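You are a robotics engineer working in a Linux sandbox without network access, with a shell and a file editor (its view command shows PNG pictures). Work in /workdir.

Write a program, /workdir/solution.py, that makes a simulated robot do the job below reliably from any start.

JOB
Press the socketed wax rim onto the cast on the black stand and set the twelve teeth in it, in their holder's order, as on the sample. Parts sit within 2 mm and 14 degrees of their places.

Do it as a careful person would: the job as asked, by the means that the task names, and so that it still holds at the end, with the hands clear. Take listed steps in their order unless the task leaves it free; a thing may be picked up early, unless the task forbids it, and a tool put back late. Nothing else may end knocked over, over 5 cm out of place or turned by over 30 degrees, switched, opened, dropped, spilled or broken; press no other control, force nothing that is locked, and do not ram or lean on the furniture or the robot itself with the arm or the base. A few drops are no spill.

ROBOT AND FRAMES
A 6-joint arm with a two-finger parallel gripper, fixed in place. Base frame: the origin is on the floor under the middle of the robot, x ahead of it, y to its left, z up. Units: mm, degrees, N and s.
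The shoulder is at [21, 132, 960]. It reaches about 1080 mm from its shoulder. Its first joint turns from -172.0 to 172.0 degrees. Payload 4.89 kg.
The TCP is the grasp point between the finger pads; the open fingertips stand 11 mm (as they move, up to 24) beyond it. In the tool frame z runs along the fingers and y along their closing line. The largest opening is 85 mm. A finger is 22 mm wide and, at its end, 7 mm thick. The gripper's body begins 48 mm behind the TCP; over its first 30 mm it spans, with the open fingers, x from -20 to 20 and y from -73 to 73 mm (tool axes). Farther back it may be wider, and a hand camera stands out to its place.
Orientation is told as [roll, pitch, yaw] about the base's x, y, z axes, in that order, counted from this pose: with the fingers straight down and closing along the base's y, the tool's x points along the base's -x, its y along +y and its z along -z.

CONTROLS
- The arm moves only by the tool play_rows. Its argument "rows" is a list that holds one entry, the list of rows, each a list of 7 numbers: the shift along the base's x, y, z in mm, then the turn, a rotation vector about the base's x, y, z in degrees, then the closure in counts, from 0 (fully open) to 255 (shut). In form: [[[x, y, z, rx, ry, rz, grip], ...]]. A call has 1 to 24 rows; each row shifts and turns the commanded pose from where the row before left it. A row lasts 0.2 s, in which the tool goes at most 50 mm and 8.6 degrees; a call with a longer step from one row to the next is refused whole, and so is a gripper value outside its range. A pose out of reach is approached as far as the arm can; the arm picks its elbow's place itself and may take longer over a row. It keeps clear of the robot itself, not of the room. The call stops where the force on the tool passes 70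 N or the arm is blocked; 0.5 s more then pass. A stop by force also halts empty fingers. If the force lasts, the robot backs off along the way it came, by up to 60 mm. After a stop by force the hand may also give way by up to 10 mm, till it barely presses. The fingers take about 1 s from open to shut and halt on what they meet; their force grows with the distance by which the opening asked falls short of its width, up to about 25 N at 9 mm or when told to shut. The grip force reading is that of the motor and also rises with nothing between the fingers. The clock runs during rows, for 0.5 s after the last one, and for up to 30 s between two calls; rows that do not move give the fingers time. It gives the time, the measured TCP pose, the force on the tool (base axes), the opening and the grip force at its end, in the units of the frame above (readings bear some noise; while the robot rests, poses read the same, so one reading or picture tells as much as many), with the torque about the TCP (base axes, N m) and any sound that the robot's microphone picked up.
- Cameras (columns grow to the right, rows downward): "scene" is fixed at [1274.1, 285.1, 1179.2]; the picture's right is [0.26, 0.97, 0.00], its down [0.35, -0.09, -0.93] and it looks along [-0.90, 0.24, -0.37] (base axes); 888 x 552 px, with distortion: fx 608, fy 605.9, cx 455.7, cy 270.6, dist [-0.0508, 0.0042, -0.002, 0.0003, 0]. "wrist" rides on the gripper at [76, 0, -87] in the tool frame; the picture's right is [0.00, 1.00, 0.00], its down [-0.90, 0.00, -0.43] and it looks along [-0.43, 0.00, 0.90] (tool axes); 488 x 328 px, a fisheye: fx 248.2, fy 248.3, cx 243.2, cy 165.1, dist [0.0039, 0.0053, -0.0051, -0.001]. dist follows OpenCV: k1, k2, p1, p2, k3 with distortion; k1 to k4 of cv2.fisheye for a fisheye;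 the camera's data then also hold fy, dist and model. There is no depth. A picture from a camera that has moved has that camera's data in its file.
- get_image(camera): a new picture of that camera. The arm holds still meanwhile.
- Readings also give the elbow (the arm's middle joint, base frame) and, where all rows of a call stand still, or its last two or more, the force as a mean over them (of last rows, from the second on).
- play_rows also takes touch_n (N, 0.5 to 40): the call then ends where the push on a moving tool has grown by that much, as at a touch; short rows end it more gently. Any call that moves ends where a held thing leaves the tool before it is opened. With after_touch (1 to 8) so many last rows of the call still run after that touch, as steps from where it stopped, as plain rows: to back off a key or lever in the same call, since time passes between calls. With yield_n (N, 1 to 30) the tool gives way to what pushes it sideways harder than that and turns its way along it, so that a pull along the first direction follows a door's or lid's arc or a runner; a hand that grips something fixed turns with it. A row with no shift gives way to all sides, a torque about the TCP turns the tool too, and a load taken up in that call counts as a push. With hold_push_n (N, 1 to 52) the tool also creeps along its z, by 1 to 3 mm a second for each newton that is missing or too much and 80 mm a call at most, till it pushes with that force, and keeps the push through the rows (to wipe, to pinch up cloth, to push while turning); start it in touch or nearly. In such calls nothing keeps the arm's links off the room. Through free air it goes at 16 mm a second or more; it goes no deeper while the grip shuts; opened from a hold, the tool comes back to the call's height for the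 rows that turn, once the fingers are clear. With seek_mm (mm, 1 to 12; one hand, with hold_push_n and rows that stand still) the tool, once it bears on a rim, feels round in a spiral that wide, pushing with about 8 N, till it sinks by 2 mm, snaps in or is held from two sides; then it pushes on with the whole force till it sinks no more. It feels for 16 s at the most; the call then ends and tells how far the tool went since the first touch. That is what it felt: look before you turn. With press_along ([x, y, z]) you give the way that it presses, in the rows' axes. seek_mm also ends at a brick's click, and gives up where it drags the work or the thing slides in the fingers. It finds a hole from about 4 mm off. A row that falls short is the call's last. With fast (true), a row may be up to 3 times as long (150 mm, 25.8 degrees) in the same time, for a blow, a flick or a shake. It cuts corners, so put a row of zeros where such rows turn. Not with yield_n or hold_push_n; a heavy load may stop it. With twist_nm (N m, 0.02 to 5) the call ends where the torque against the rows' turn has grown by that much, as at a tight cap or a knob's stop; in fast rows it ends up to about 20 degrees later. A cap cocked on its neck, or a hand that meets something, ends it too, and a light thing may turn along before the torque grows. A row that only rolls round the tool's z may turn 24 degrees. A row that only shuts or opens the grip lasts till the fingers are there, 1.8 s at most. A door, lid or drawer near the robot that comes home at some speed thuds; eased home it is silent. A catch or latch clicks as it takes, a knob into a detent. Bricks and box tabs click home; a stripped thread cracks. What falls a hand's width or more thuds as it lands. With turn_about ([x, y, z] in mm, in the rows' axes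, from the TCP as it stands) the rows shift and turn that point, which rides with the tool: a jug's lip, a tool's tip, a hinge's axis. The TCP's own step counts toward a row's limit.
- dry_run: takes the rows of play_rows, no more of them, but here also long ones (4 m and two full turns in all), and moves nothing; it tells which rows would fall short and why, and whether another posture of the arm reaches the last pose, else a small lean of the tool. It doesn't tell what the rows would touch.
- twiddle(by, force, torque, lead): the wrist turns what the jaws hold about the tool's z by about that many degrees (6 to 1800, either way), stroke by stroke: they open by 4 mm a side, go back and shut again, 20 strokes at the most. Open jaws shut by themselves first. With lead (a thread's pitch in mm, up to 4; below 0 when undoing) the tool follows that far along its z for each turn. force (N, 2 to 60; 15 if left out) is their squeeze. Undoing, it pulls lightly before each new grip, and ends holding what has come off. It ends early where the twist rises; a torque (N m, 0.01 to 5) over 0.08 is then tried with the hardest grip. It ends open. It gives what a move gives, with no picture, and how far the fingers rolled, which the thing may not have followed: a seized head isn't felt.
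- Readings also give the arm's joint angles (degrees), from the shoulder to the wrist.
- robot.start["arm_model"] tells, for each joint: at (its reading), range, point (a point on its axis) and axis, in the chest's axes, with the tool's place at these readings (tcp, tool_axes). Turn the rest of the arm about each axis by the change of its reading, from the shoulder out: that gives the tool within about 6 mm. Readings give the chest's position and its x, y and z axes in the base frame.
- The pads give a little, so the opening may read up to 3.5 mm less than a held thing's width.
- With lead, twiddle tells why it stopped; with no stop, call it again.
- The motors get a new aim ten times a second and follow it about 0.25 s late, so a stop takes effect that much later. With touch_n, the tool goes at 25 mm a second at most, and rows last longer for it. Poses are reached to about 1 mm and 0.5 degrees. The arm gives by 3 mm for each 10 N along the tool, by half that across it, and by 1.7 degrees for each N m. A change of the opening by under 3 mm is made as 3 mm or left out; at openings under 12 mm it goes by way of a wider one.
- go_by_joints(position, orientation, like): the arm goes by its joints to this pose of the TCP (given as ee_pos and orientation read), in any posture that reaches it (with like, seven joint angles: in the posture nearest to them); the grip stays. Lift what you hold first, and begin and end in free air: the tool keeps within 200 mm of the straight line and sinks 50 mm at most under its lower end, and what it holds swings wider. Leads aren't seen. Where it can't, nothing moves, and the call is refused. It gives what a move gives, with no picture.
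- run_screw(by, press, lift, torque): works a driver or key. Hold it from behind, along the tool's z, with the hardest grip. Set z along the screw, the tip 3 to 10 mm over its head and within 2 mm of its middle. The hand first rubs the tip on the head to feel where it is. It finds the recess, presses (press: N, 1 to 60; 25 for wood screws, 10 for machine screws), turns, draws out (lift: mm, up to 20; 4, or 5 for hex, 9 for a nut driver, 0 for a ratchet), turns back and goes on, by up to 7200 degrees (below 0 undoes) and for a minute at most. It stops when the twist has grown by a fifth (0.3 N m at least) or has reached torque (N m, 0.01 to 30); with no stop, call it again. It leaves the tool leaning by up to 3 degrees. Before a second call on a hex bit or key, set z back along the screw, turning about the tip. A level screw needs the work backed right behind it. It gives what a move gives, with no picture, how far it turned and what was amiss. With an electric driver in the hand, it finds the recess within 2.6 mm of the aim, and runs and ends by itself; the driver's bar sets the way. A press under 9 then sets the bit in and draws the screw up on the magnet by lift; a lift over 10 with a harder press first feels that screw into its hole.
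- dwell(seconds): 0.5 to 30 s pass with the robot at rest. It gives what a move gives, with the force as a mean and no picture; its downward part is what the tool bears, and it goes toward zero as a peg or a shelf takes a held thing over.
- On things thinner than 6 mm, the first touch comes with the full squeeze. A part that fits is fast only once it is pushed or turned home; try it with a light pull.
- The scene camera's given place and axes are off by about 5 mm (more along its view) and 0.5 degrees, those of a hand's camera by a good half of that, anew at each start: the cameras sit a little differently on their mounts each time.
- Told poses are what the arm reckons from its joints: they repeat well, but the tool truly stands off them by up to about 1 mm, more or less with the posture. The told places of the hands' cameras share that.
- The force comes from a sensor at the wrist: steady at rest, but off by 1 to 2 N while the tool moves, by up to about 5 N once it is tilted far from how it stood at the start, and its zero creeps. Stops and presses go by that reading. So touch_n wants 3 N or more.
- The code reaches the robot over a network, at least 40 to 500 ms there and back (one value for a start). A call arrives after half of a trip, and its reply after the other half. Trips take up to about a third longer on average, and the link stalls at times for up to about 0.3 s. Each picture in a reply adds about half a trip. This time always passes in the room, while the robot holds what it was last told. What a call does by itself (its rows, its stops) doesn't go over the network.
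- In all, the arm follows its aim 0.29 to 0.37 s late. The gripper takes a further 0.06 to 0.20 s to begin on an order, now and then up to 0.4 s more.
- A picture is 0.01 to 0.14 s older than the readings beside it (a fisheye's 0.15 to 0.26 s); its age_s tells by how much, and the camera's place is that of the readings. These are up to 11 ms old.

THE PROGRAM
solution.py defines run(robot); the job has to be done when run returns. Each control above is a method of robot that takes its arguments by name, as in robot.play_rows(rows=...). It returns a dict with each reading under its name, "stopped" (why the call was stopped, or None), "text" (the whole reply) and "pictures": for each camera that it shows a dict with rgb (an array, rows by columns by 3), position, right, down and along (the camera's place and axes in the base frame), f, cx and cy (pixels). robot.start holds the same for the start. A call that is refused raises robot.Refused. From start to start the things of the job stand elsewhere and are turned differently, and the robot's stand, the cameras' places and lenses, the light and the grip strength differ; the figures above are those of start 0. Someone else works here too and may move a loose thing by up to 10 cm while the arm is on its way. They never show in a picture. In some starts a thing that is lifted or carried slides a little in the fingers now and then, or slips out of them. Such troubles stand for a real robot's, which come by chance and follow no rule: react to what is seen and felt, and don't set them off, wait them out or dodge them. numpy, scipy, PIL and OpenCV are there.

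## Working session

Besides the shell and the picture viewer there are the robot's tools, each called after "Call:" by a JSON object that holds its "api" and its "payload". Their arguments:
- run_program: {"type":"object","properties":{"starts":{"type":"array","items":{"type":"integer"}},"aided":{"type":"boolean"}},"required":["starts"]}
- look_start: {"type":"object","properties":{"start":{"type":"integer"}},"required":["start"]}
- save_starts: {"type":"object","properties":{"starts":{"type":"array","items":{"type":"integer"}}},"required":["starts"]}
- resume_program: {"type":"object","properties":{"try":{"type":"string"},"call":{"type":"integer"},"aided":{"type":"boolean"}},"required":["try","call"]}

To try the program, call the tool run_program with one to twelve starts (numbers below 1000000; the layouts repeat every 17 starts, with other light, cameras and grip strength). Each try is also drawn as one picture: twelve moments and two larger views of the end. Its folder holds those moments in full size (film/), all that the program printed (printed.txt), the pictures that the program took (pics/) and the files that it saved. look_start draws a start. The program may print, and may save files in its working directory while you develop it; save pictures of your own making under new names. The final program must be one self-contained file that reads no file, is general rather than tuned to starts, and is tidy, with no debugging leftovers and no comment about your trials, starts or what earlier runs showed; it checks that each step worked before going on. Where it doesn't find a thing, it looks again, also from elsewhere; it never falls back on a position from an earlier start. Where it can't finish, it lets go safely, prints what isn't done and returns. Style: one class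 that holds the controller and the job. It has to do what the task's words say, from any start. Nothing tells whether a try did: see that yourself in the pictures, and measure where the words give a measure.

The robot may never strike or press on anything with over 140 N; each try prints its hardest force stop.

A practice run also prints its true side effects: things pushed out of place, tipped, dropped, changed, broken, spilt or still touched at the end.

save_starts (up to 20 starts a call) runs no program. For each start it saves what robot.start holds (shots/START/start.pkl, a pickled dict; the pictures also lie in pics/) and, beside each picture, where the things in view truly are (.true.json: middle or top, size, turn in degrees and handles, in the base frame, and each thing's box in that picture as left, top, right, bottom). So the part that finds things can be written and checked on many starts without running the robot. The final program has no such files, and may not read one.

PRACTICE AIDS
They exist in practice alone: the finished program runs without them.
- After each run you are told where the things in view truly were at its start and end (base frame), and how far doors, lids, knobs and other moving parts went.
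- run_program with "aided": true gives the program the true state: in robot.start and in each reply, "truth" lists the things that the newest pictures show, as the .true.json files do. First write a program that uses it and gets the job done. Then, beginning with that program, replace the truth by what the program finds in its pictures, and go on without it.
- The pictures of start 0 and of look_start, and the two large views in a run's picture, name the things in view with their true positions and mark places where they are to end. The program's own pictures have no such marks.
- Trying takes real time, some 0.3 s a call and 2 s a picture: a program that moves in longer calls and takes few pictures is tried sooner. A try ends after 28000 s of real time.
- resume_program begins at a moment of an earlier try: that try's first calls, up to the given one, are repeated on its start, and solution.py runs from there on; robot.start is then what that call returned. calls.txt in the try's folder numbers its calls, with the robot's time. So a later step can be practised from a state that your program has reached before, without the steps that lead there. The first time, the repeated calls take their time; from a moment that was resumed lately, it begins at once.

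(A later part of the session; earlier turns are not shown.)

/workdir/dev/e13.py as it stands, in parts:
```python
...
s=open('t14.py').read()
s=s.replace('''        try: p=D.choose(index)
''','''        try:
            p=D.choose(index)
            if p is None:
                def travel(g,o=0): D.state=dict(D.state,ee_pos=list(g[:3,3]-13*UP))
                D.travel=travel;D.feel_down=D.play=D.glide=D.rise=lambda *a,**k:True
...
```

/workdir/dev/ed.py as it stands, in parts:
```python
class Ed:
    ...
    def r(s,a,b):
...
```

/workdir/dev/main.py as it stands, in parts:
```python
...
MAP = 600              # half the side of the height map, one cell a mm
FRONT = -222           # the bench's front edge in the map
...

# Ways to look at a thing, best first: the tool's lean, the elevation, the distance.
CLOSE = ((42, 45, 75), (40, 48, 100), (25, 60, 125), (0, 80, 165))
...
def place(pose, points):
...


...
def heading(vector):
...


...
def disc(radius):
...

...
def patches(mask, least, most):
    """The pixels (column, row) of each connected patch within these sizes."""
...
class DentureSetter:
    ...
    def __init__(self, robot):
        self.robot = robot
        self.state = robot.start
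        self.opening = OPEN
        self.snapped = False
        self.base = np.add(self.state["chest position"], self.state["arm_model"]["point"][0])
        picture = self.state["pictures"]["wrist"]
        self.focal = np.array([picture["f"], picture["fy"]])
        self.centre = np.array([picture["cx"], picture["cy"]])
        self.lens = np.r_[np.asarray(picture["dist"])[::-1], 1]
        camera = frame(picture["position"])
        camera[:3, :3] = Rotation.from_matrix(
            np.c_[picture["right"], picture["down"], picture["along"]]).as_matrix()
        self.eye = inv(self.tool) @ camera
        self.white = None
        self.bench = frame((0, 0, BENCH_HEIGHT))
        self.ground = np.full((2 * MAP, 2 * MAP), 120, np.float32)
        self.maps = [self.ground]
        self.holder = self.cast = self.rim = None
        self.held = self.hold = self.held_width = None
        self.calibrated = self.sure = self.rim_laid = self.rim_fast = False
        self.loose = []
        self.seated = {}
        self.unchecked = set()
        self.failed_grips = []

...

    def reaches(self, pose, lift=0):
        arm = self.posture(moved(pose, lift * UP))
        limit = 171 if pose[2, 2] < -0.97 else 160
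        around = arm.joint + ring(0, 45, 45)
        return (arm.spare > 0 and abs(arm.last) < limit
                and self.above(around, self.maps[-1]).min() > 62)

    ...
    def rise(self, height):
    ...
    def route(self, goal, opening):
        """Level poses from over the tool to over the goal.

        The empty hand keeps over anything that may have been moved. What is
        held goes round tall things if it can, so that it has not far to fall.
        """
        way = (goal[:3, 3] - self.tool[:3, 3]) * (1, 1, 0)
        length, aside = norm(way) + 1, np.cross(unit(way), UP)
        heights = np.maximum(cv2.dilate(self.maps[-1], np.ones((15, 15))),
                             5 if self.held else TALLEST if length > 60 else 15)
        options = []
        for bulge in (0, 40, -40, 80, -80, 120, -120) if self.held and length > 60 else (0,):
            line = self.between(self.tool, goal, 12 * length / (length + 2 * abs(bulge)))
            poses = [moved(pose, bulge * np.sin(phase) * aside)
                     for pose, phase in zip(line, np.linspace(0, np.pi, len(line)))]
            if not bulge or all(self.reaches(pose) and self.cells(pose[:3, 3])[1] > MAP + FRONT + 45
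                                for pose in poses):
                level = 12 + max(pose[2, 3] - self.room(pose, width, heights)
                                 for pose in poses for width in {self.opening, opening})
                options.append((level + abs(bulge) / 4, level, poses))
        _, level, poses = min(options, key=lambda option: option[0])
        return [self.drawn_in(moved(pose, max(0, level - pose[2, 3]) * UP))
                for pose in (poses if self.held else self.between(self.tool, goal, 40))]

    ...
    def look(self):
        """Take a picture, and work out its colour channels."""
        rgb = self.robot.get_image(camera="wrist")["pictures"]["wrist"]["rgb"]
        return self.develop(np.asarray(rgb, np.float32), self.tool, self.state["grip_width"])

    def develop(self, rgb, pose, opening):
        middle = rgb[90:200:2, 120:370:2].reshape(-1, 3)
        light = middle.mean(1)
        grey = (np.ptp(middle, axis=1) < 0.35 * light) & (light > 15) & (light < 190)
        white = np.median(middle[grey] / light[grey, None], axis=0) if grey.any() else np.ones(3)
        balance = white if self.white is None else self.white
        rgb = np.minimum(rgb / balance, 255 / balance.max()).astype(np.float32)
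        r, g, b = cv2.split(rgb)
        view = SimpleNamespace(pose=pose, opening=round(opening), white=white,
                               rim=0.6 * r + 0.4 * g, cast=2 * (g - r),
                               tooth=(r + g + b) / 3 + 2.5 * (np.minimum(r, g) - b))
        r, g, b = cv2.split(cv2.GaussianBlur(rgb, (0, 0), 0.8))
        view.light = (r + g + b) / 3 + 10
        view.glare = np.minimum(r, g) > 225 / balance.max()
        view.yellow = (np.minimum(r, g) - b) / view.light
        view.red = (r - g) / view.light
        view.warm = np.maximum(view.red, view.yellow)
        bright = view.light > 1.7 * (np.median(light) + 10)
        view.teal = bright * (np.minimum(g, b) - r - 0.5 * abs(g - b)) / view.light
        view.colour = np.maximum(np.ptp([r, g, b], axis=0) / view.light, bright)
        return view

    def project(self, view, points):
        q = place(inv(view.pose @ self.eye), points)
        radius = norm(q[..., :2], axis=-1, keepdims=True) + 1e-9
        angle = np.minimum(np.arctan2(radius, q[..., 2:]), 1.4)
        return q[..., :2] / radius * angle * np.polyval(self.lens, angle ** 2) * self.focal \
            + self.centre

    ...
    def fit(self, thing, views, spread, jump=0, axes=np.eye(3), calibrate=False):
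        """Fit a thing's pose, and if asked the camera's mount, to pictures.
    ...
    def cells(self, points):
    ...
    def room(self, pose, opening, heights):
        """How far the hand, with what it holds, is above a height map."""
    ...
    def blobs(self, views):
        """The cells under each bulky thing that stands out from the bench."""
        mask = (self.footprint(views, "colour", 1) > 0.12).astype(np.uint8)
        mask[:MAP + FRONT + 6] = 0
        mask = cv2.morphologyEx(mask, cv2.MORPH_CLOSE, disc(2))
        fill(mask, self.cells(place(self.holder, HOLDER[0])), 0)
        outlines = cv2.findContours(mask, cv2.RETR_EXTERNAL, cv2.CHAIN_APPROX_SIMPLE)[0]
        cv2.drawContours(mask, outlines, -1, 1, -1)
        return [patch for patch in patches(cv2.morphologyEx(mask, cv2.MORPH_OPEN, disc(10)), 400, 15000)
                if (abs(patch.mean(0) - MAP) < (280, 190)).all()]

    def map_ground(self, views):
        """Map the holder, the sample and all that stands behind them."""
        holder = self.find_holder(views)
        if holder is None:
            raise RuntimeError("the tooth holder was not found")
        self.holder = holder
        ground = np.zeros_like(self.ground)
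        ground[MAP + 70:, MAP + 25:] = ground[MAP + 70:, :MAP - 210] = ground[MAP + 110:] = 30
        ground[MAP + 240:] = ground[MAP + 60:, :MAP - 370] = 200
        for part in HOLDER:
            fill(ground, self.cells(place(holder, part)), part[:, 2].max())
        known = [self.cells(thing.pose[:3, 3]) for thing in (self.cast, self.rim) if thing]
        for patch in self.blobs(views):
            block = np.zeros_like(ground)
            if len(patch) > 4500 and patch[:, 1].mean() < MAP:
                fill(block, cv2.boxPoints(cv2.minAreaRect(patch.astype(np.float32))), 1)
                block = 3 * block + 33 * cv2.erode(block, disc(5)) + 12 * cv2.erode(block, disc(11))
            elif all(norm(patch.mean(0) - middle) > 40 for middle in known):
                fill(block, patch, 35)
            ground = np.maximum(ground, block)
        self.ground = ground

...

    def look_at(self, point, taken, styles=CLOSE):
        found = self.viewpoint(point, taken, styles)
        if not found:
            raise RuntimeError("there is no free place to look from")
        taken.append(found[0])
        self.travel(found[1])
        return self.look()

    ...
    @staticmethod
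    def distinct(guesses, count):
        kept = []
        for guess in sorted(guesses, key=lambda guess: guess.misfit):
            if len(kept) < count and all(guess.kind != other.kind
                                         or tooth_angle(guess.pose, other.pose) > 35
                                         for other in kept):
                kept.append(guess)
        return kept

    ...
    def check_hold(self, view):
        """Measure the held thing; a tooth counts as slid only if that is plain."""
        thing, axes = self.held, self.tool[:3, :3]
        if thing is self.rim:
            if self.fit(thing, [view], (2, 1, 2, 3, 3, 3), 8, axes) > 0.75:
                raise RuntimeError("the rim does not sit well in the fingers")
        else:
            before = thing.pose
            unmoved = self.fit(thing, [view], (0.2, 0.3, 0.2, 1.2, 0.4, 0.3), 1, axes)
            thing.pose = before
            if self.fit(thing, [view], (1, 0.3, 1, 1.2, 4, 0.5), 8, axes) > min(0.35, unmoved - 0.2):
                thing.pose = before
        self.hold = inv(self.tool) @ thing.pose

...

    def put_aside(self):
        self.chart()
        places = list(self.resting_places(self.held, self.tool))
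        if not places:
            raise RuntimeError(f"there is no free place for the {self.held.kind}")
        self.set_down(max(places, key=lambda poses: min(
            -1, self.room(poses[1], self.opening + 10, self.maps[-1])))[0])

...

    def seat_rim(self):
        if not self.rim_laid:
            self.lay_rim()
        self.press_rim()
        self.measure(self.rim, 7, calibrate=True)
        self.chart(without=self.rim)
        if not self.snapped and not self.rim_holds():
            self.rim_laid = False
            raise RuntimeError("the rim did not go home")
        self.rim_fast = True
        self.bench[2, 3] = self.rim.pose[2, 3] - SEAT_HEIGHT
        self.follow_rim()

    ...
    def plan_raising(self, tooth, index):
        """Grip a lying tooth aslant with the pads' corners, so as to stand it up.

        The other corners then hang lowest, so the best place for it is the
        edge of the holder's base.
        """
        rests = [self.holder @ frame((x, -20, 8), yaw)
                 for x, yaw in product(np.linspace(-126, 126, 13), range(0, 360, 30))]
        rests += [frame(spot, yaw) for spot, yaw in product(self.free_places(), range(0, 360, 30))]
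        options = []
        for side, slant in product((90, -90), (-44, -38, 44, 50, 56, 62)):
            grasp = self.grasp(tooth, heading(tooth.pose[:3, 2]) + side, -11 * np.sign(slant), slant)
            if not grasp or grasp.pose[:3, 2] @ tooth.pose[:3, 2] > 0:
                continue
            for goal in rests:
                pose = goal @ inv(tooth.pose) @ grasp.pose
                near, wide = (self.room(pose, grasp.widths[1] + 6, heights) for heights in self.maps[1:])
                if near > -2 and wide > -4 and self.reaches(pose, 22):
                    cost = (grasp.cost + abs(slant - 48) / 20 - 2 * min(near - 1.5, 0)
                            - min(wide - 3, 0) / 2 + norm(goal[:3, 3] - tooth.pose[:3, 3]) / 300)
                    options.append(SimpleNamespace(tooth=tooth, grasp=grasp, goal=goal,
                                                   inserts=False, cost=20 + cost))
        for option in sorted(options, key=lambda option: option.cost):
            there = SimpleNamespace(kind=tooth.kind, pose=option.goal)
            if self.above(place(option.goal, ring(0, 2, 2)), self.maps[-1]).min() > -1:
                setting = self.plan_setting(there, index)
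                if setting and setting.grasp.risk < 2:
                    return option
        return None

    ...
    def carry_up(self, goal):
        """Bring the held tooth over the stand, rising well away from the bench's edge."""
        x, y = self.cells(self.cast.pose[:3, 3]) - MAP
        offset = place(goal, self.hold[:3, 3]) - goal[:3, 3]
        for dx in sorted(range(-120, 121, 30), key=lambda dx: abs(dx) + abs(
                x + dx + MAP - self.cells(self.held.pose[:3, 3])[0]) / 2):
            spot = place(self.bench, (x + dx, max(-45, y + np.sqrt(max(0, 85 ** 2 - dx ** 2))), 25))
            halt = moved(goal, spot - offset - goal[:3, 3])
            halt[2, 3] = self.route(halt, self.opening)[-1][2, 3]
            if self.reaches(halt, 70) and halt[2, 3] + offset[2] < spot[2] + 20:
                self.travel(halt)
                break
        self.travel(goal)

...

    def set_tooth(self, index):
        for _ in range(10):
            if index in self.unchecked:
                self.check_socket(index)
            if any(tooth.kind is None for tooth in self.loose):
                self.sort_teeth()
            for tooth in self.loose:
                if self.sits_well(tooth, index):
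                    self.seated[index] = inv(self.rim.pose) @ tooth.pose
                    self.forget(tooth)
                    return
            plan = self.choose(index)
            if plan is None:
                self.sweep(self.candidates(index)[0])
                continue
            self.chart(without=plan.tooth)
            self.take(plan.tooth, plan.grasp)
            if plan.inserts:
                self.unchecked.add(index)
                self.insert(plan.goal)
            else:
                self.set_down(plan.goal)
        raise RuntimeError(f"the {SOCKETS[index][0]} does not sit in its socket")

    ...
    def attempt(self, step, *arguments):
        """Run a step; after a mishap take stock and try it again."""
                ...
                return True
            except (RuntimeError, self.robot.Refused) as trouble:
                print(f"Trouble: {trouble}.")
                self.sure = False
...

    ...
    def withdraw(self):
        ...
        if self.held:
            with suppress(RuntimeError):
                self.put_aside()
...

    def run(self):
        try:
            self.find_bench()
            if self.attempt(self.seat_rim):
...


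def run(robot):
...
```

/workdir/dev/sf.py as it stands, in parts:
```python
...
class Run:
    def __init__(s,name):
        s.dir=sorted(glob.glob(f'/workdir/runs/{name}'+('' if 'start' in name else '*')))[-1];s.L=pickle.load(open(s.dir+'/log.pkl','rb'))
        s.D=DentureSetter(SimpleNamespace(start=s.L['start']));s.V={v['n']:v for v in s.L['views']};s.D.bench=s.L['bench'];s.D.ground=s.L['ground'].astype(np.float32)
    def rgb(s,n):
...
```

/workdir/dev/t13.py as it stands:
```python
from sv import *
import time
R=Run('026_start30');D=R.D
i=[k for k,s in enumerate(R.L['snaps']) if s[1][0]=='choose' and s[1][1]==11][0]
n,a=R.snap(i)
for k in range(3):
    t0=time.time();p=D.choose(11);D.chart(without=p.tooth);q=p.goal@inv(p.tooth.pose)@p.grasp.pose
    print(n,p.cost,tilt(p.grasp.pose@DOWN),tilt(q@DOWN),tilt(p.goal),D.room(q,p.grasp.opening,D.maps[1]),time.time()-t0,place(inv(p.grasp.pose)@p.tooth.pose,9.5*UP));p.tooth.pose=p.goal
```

```bash
cd /workdir/dev && cat > e15.py <<'E'
from ed import *
with Ed() as e:
    e.r('''            if not bulge or all(self.reaches(pose) and self.cells(pose[:3, 3])[1] > MAP + FRONT + 45
                                for pose in poses):
''','''            from_edge = min(self.cells(pose[:3, 3])[1] for pose in poses) - MAP - FRONT
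            if not bulge or (from_edge > 45 and all(map(self.reaches, poses))):
''')
    e.r('''        return [patch for patch in patches(cv2.morphologyEx(mask, cv2.MORPH_OPEN, disc(10)), 400, 15000)
''','''        mask = cv2.morphologyEx(mask, cv2.MORPH_OPEN, disc(10))
        return [patch for patch in patches(mask, 400, 15000)
''')
    e.r('''                block = 3 * block + 33 * cv2.erode(block, disc(5)) + 12 * cv2.erode(block, disc(11))
''','''                block = sum(rise * cv2.erode(block, disc(inset)) for inset, rise in SAMPLE)
''')
    e.r('''# Ways to look at a thing''','''# Sample: steps from the edge of its card inward, each with its inset and its rise.
SAMPLE = ((0, 3), (5, 33), (11, 12))

# Ways to look at a thing''')
    e.r('''            if self.fit(thing, [view], (1, 0.3, 1, 1.2, 4, 0.5), 8, axes) > min(0.35, unmoved - 0.2):
''','''            slid = self.fit(thing, [view], (1, 0.3, 1, 1.2, 4, 0.5), 8, axes)
            if slid > min(0.35, unmoved - 0.2):
''')
    e.r('''            grasp = self.grasp(tooth, heading(tooth.pose[:3, 2]) + side, -11 * np.sign(slant), slant)
''','''            bearing = heading(tooth.pose[:3, 2]) + side
            grasp = self.grasp(tooth, bearing, -11 * np.sign(slant), slant)
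''')
    e.r('''                near, wide = (self.room(pose, grasp.widths[1] + 6, heights) for heights in self.maps[1:])
''','''                near, wide = (self.room(pose, grasp.widths[1] + 6, heights)
                              for heights in self.maps[1:])
''')
    e.r('''        for dx in sorted(range(-120, 121, 30), key=lambda dx: abs(dx) + abs(
                x + dx + MAP - self.cells(self.held.pose[:3, 3])[0]) / 2):
            spot = place(self.bench, (x + dx, max(-45, y + np.sqrt(max(0, 85 ** 2 - dx ** 2))), 25))
''','''        here = self.cells(self.held.pose[:3, 3])[0] - MAP - x
        for dx in sorted(range(-120, 121, 30), key=lambda dx: abs(dx) + abs(dx - here) / 2):
            dy = np.sqrt(max(0, 85 ** 2 - dx ** 2))
            spot = place(self.bench, (x + dx, max(-45, y + dy), 25))
''')
    e.r('''    def reaches(self, pose, lift=0):
''','''    def reaches(self, pose, lift=0):
        """Can the arm take this pose, raised by the lift, with its wrist clear?"""
''')
    e.r('''        """Take a picture, and work out its colour channels."""
''','''        """Take a picture with the wrist camera."""
''')
    e.r('''    def develop(self, rgb, pose, opening):
''','''    def develop(self, rgb, pose, opening):
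        """Balance a picture's colours, and work out the channels that show each thing."""
''')
    e.r('''    def project(self, view, points):
''','''    def project(self, view, points):
        """The pixels at which the fisheye sees the points."""
''')
    e.r('''    def look_at(self, point, taken, styles=CLOSE):
''','''    def look_at(self, point, taken, styles=CLOSE):
        """Take a picture of a point from a new side, and note its bearing."""
''')
    e.r('''    def distinct(guesses, count):
''','''    def distinct(guesses, count):
        """The best guesses that differ in kind or in pose."""
''')
    e.r('''    def put_aside(self):
''','''    def put_aside(self):
        """Put the held thing down in the open."""
''')
    e.r('''    def seat_rim(self):
''','''    def seat_rim(self):
        """Lay the rim on the cast, press it home and check that it holds."""
''')
    e.r('''    def set_tooth(self, index):
''','''    def set_tooth(self, index):
        """Move a tooth, grip by grip, until it is seen to sit in a socket."""
''')
    e.r('''    def run(self):
''','''    def run(self):
        """Seat the rim, then set the teeth in the order of the holder's numbers."""
''')
    e.r('''        self.robot = robot
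''','''        self.robot = robot
        self.mishaps = (RuntimeError, ValueError, cv2.error, robot.Refused)
''')
    e.r('''            except (RuntimeError, self.robot.Refused) as trouble:
                print(f"Trouble''','''            except self.mishaps as trouble:
                print(f"Trouble''')
    e.r("except (RuntimeError, self.robot.Refused) as trouble:","except self.mishaps as trouble:")
    e.s=e.s.replace("suppress(RuntimeError)","suppress(*self.mishaps)")
E
python e15.py && sed -i "s/SimpleNamespace(start=s.L\['start'\])/SimpleNamespace(start=s.L['start'],Refused=KeyError)/" sf.py && awk 'length>99' main.py | wc -l && python t13.py && python t21.py '029_start12' && cp main.py ../solution.py && wc -l ../solution.py
```

```text
0
912 41.38064910481633 59.999999999999986 13.99999999999879 105.70984388298281 -0.8876572351770164 0.08607697486877441 [-8.06 -0.   22.6 ]
912 40.0 0.0 8.537736462515939e-07 105.70984388298281 0.9147228720088378 3.175177574157715 [-1.34 -0.   19.84]
912 27.080794942606488 61.999999999999986 43.70984388298284 0.0 1.6197588625078652 0.3180866241455078 [-9.64  0.   22.06]
029_start12 4 788.0 [(0.36, 1), (0.12, 311), (0.36, 1)]
029_start12 52 791.0 [(0.2, 4), (0.09, 212), (0.35, 9)]
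1653 ../solution.py
```

```bash
cd /workdir && cmp solution.py dev/main.py && wc -l solution.py && sed -n 1,140p solution.py
```

```text
1653 solution.py
"""Press a socketed wax rim onto its cast and set the twelve teeth in it.

Poses are 4 x 4 matrices in the base frame, in mm and degrees. Things are
measured by fitting their outlines to pictures of the wrist camera, and all
motions are checked against a height map of the bench.
"""
from collections import Counter
from contextlib import suppress
from functools import lru_cache
from itertools import combinations, product
from types import SimpleNamespace

import cv2
import numpy as np
from numpy.linalg import inv, norm
from scipy.spatial.transform import Rotation

BENCH_HEIGHT = 780.0   # first guess, measured once the cast is found
TIP = 24.3             # nearly shut fingertips beyond the TCP
OPEN = 85.0
MAP = 600              # half the side of the height map, one cell a mm
FRONT = -222           # the bench's front edge in the map
TALLEST = 78           # the stand with the rim and the teeth
MARGINS = (1, 2, 5)    # sideways room tried when a pose is planned
UP = np.array([0.0, 0.0, 1.0])

# Rim: origin on its top face, the front of the arch toward -y.
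RIM_HEIGHT = 15.7
SEAT_HEIGHT = 65.5
SOCKET_DEPTH = 4.8
HALF_ARCH = [  # kind, x, y, direction of the arch, length, width
    ("molar", 23.45, 12.10, 79.8, 7.7, 6.6),
    ("premolar", 21.41, 3.03, 74.4, 4.3, 6.4),
    ("premolar", 19.06, -4.20, 69.0, 4.3, 6.4),
    ("canine", 15.68, -11.47, 61.0, 4.5, 5.4),
    ("narrow incisor", 11.22, -17.93, 48.4, 4.1, 3.5),
    ("wide incisor", 4.68, -23.04, 24.3, 5.8, 4.2),
]
SOCKETS = HALF_ARCH + [(k, -x, y, -a, l, w) for k, x, y, a, l, w in HALF_ARCH[::-1]]
NUMBERS = (16, 15, 14, 13, 12, 11, 21, 22, 23, 24, 25, 26)

# Teeth: origin under the peg, x along the arch. Each has the half sizes of
# its peg, then heights, half lengths and half widths of rings of its crown.
TEETH = {
    "molar": ((3.7, 3.1),
              (5.3, 6.3, 7.7, 9.1, 10.2, 11.3, 12.2, 13.2),
              (3.9, 4.64, 4.99, 5.24, 5.23, 5.08, 4.5, 3.4),
              (4.26, 4.84, 5.21, 5.42, 5.3, 5.16, 4.5, 3.4)),
    "premolar": ((2.05, 3.03),
                 (5.2, 6.0, 6.8, 8.6, 10.1, 11.5, 12.6, 13.7),
                 (2.5, 2.9, 3.19, 3.5, 3.52, 3.47, 2.8, 1.5),
                 (3.7, 4.05, 4.31, 4.6, 4.63, 4.4, 3.8, 3.0)),
    "canine": ((2.19, 2.57),
               (5.4, 6.9, 9.0, 11.1, 12.8, 14.5, 15.7, 16.3),
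               (2.81, 3.55, 3.91, 3.81, 3.41, 2.24, 1.0, 0.3),
               (3.06, 3.74, 3.98, 3.59, 2.92, 1.94, 0.9, 0.3)),
    "narrow incisor": ((1.97, 1.66),
                       (5.1, 6.5, 8.2, 10.0, 11.5, 12.9, 14.0, 14.5),
                       (2.25, 2.8, 3.14, 3.29, 3.32, 3.28, 3.1, 2.6),
                       (1.98, 2.89, 2.8, 2.41, 1.97, 1.45, 0.85, 0.4)),
    "wide incisor": ((2.76, 2.0),
                     (5.2, 6.7, 8.7, 10.7, 12.5, 14.1, 15.3, 15.9),
                     (3.11, 3.63, 4.07, 4.25, 4.32, 4.3, 4.03, 3.5),
                     (2.54, 3.26, 3.09, 2.66, 2.18, 1.59, 1.02, 0.4)),
}

# Pitch and roll of a tooth that stands or lies, and of one that leans or is upside down.
RESTING = ((0, 0), (80, 0), (0, 80))
LEANING = ((30, 0), (0, 25), (55, 0), (0, 50), (115, 0), (0, 110), (45, 90), (180, 0))

# Holder: its base and its red strip.
HOLDER = [np.array(list(product(*sizes)), float)
          for sizes in (((-134, 134), (-27, 19), (0, 8)), ((-126, 126), (-9.5, 9.5), (8, 13)))]

# Sample: steps from the edge of its card inward, each with its inset and its rise.
SAMPLE = ((0, 3), (5, 33), (11, 12))

# Ways to look at a thing, best first: the tool's lean, the elevation, the distance.
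CLOSE = ((42, 45, 75), (40, 48, 100), (25, 60, 125), (0, 80, 165))
ASLANT = ((35, 46, 95), (25, 56, 125), (0, 80, 175))
OVERHEAD = ((0, 82, 140), (0, 82, 175), (15, 68, 160))

# How far a fit may move a thing: spreads of its shift and of its turn.
FREE = (3, 3, 3, 10, 10, 10)
LEVEL = (5, 5, 5, 0.05, 0.05, 10)
SLIDING = (3, 3, 0.02, 0.05, 0.05, 4)


# ---------------------------------------------------------------- geometry

def frame(at=(0, 0, 0), yaw=0, pitch=0, roll=0):
    pose = np.eye(4)
    pose[:3, :3] = Rotation.from_euler("xyz", (roll, pitch, yaw), degrees=True).as_matrix()
    pose[:3, 3] = at
    return pose


def moved(pose, shift=(0, 0, 0), turn=None, about=None):
    """The pose turned (rotation vector) about a point, then shifted."""
    new = pose.copy()
    if turn is not None:
        about = pose[:3, 3] if about is None else about
        matrix = Rotation.from_rotvec(turn, degrees=True).as_matrix()
        new[:3, :3] = matrix @ pose[:3, :3]
        new[:3, 3] = about + matrix @ (pose[:3, 3] - about)
    new[:3, 3] += shift
    return new


def place(pose, points):
    return np.asarray(points, float) @ pose[:3, :3].T + pose[:3, 3]


def turn_between(a, b):
    return Rotation.from_matrix(b[:3, :3] @ a[:3, :3].T).as_rotvec(degrees=True)


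def swing(a, b):
    """The shortest turn that takes direction a to direction b."""
    axis = np.cross(a, b)
    return unit(axis) * np.degrees(np.arctan2(norm(axis), a @ b))


def unit(vectors):
    return vectors / (norm(vectors, axis=-1, keepdims=True) + 1e-12)


def heading(vector):
    return np.degrees(np.arctan2(vector[1], vector[0]))


def wrap(angle):
    return (angle + 180) % 360 - 180


def tilt(pose):
    return np.degrees(np.arccos(np.clip(pose[2, 2], -1, 1)))


def tooth_angle(a, b):
```

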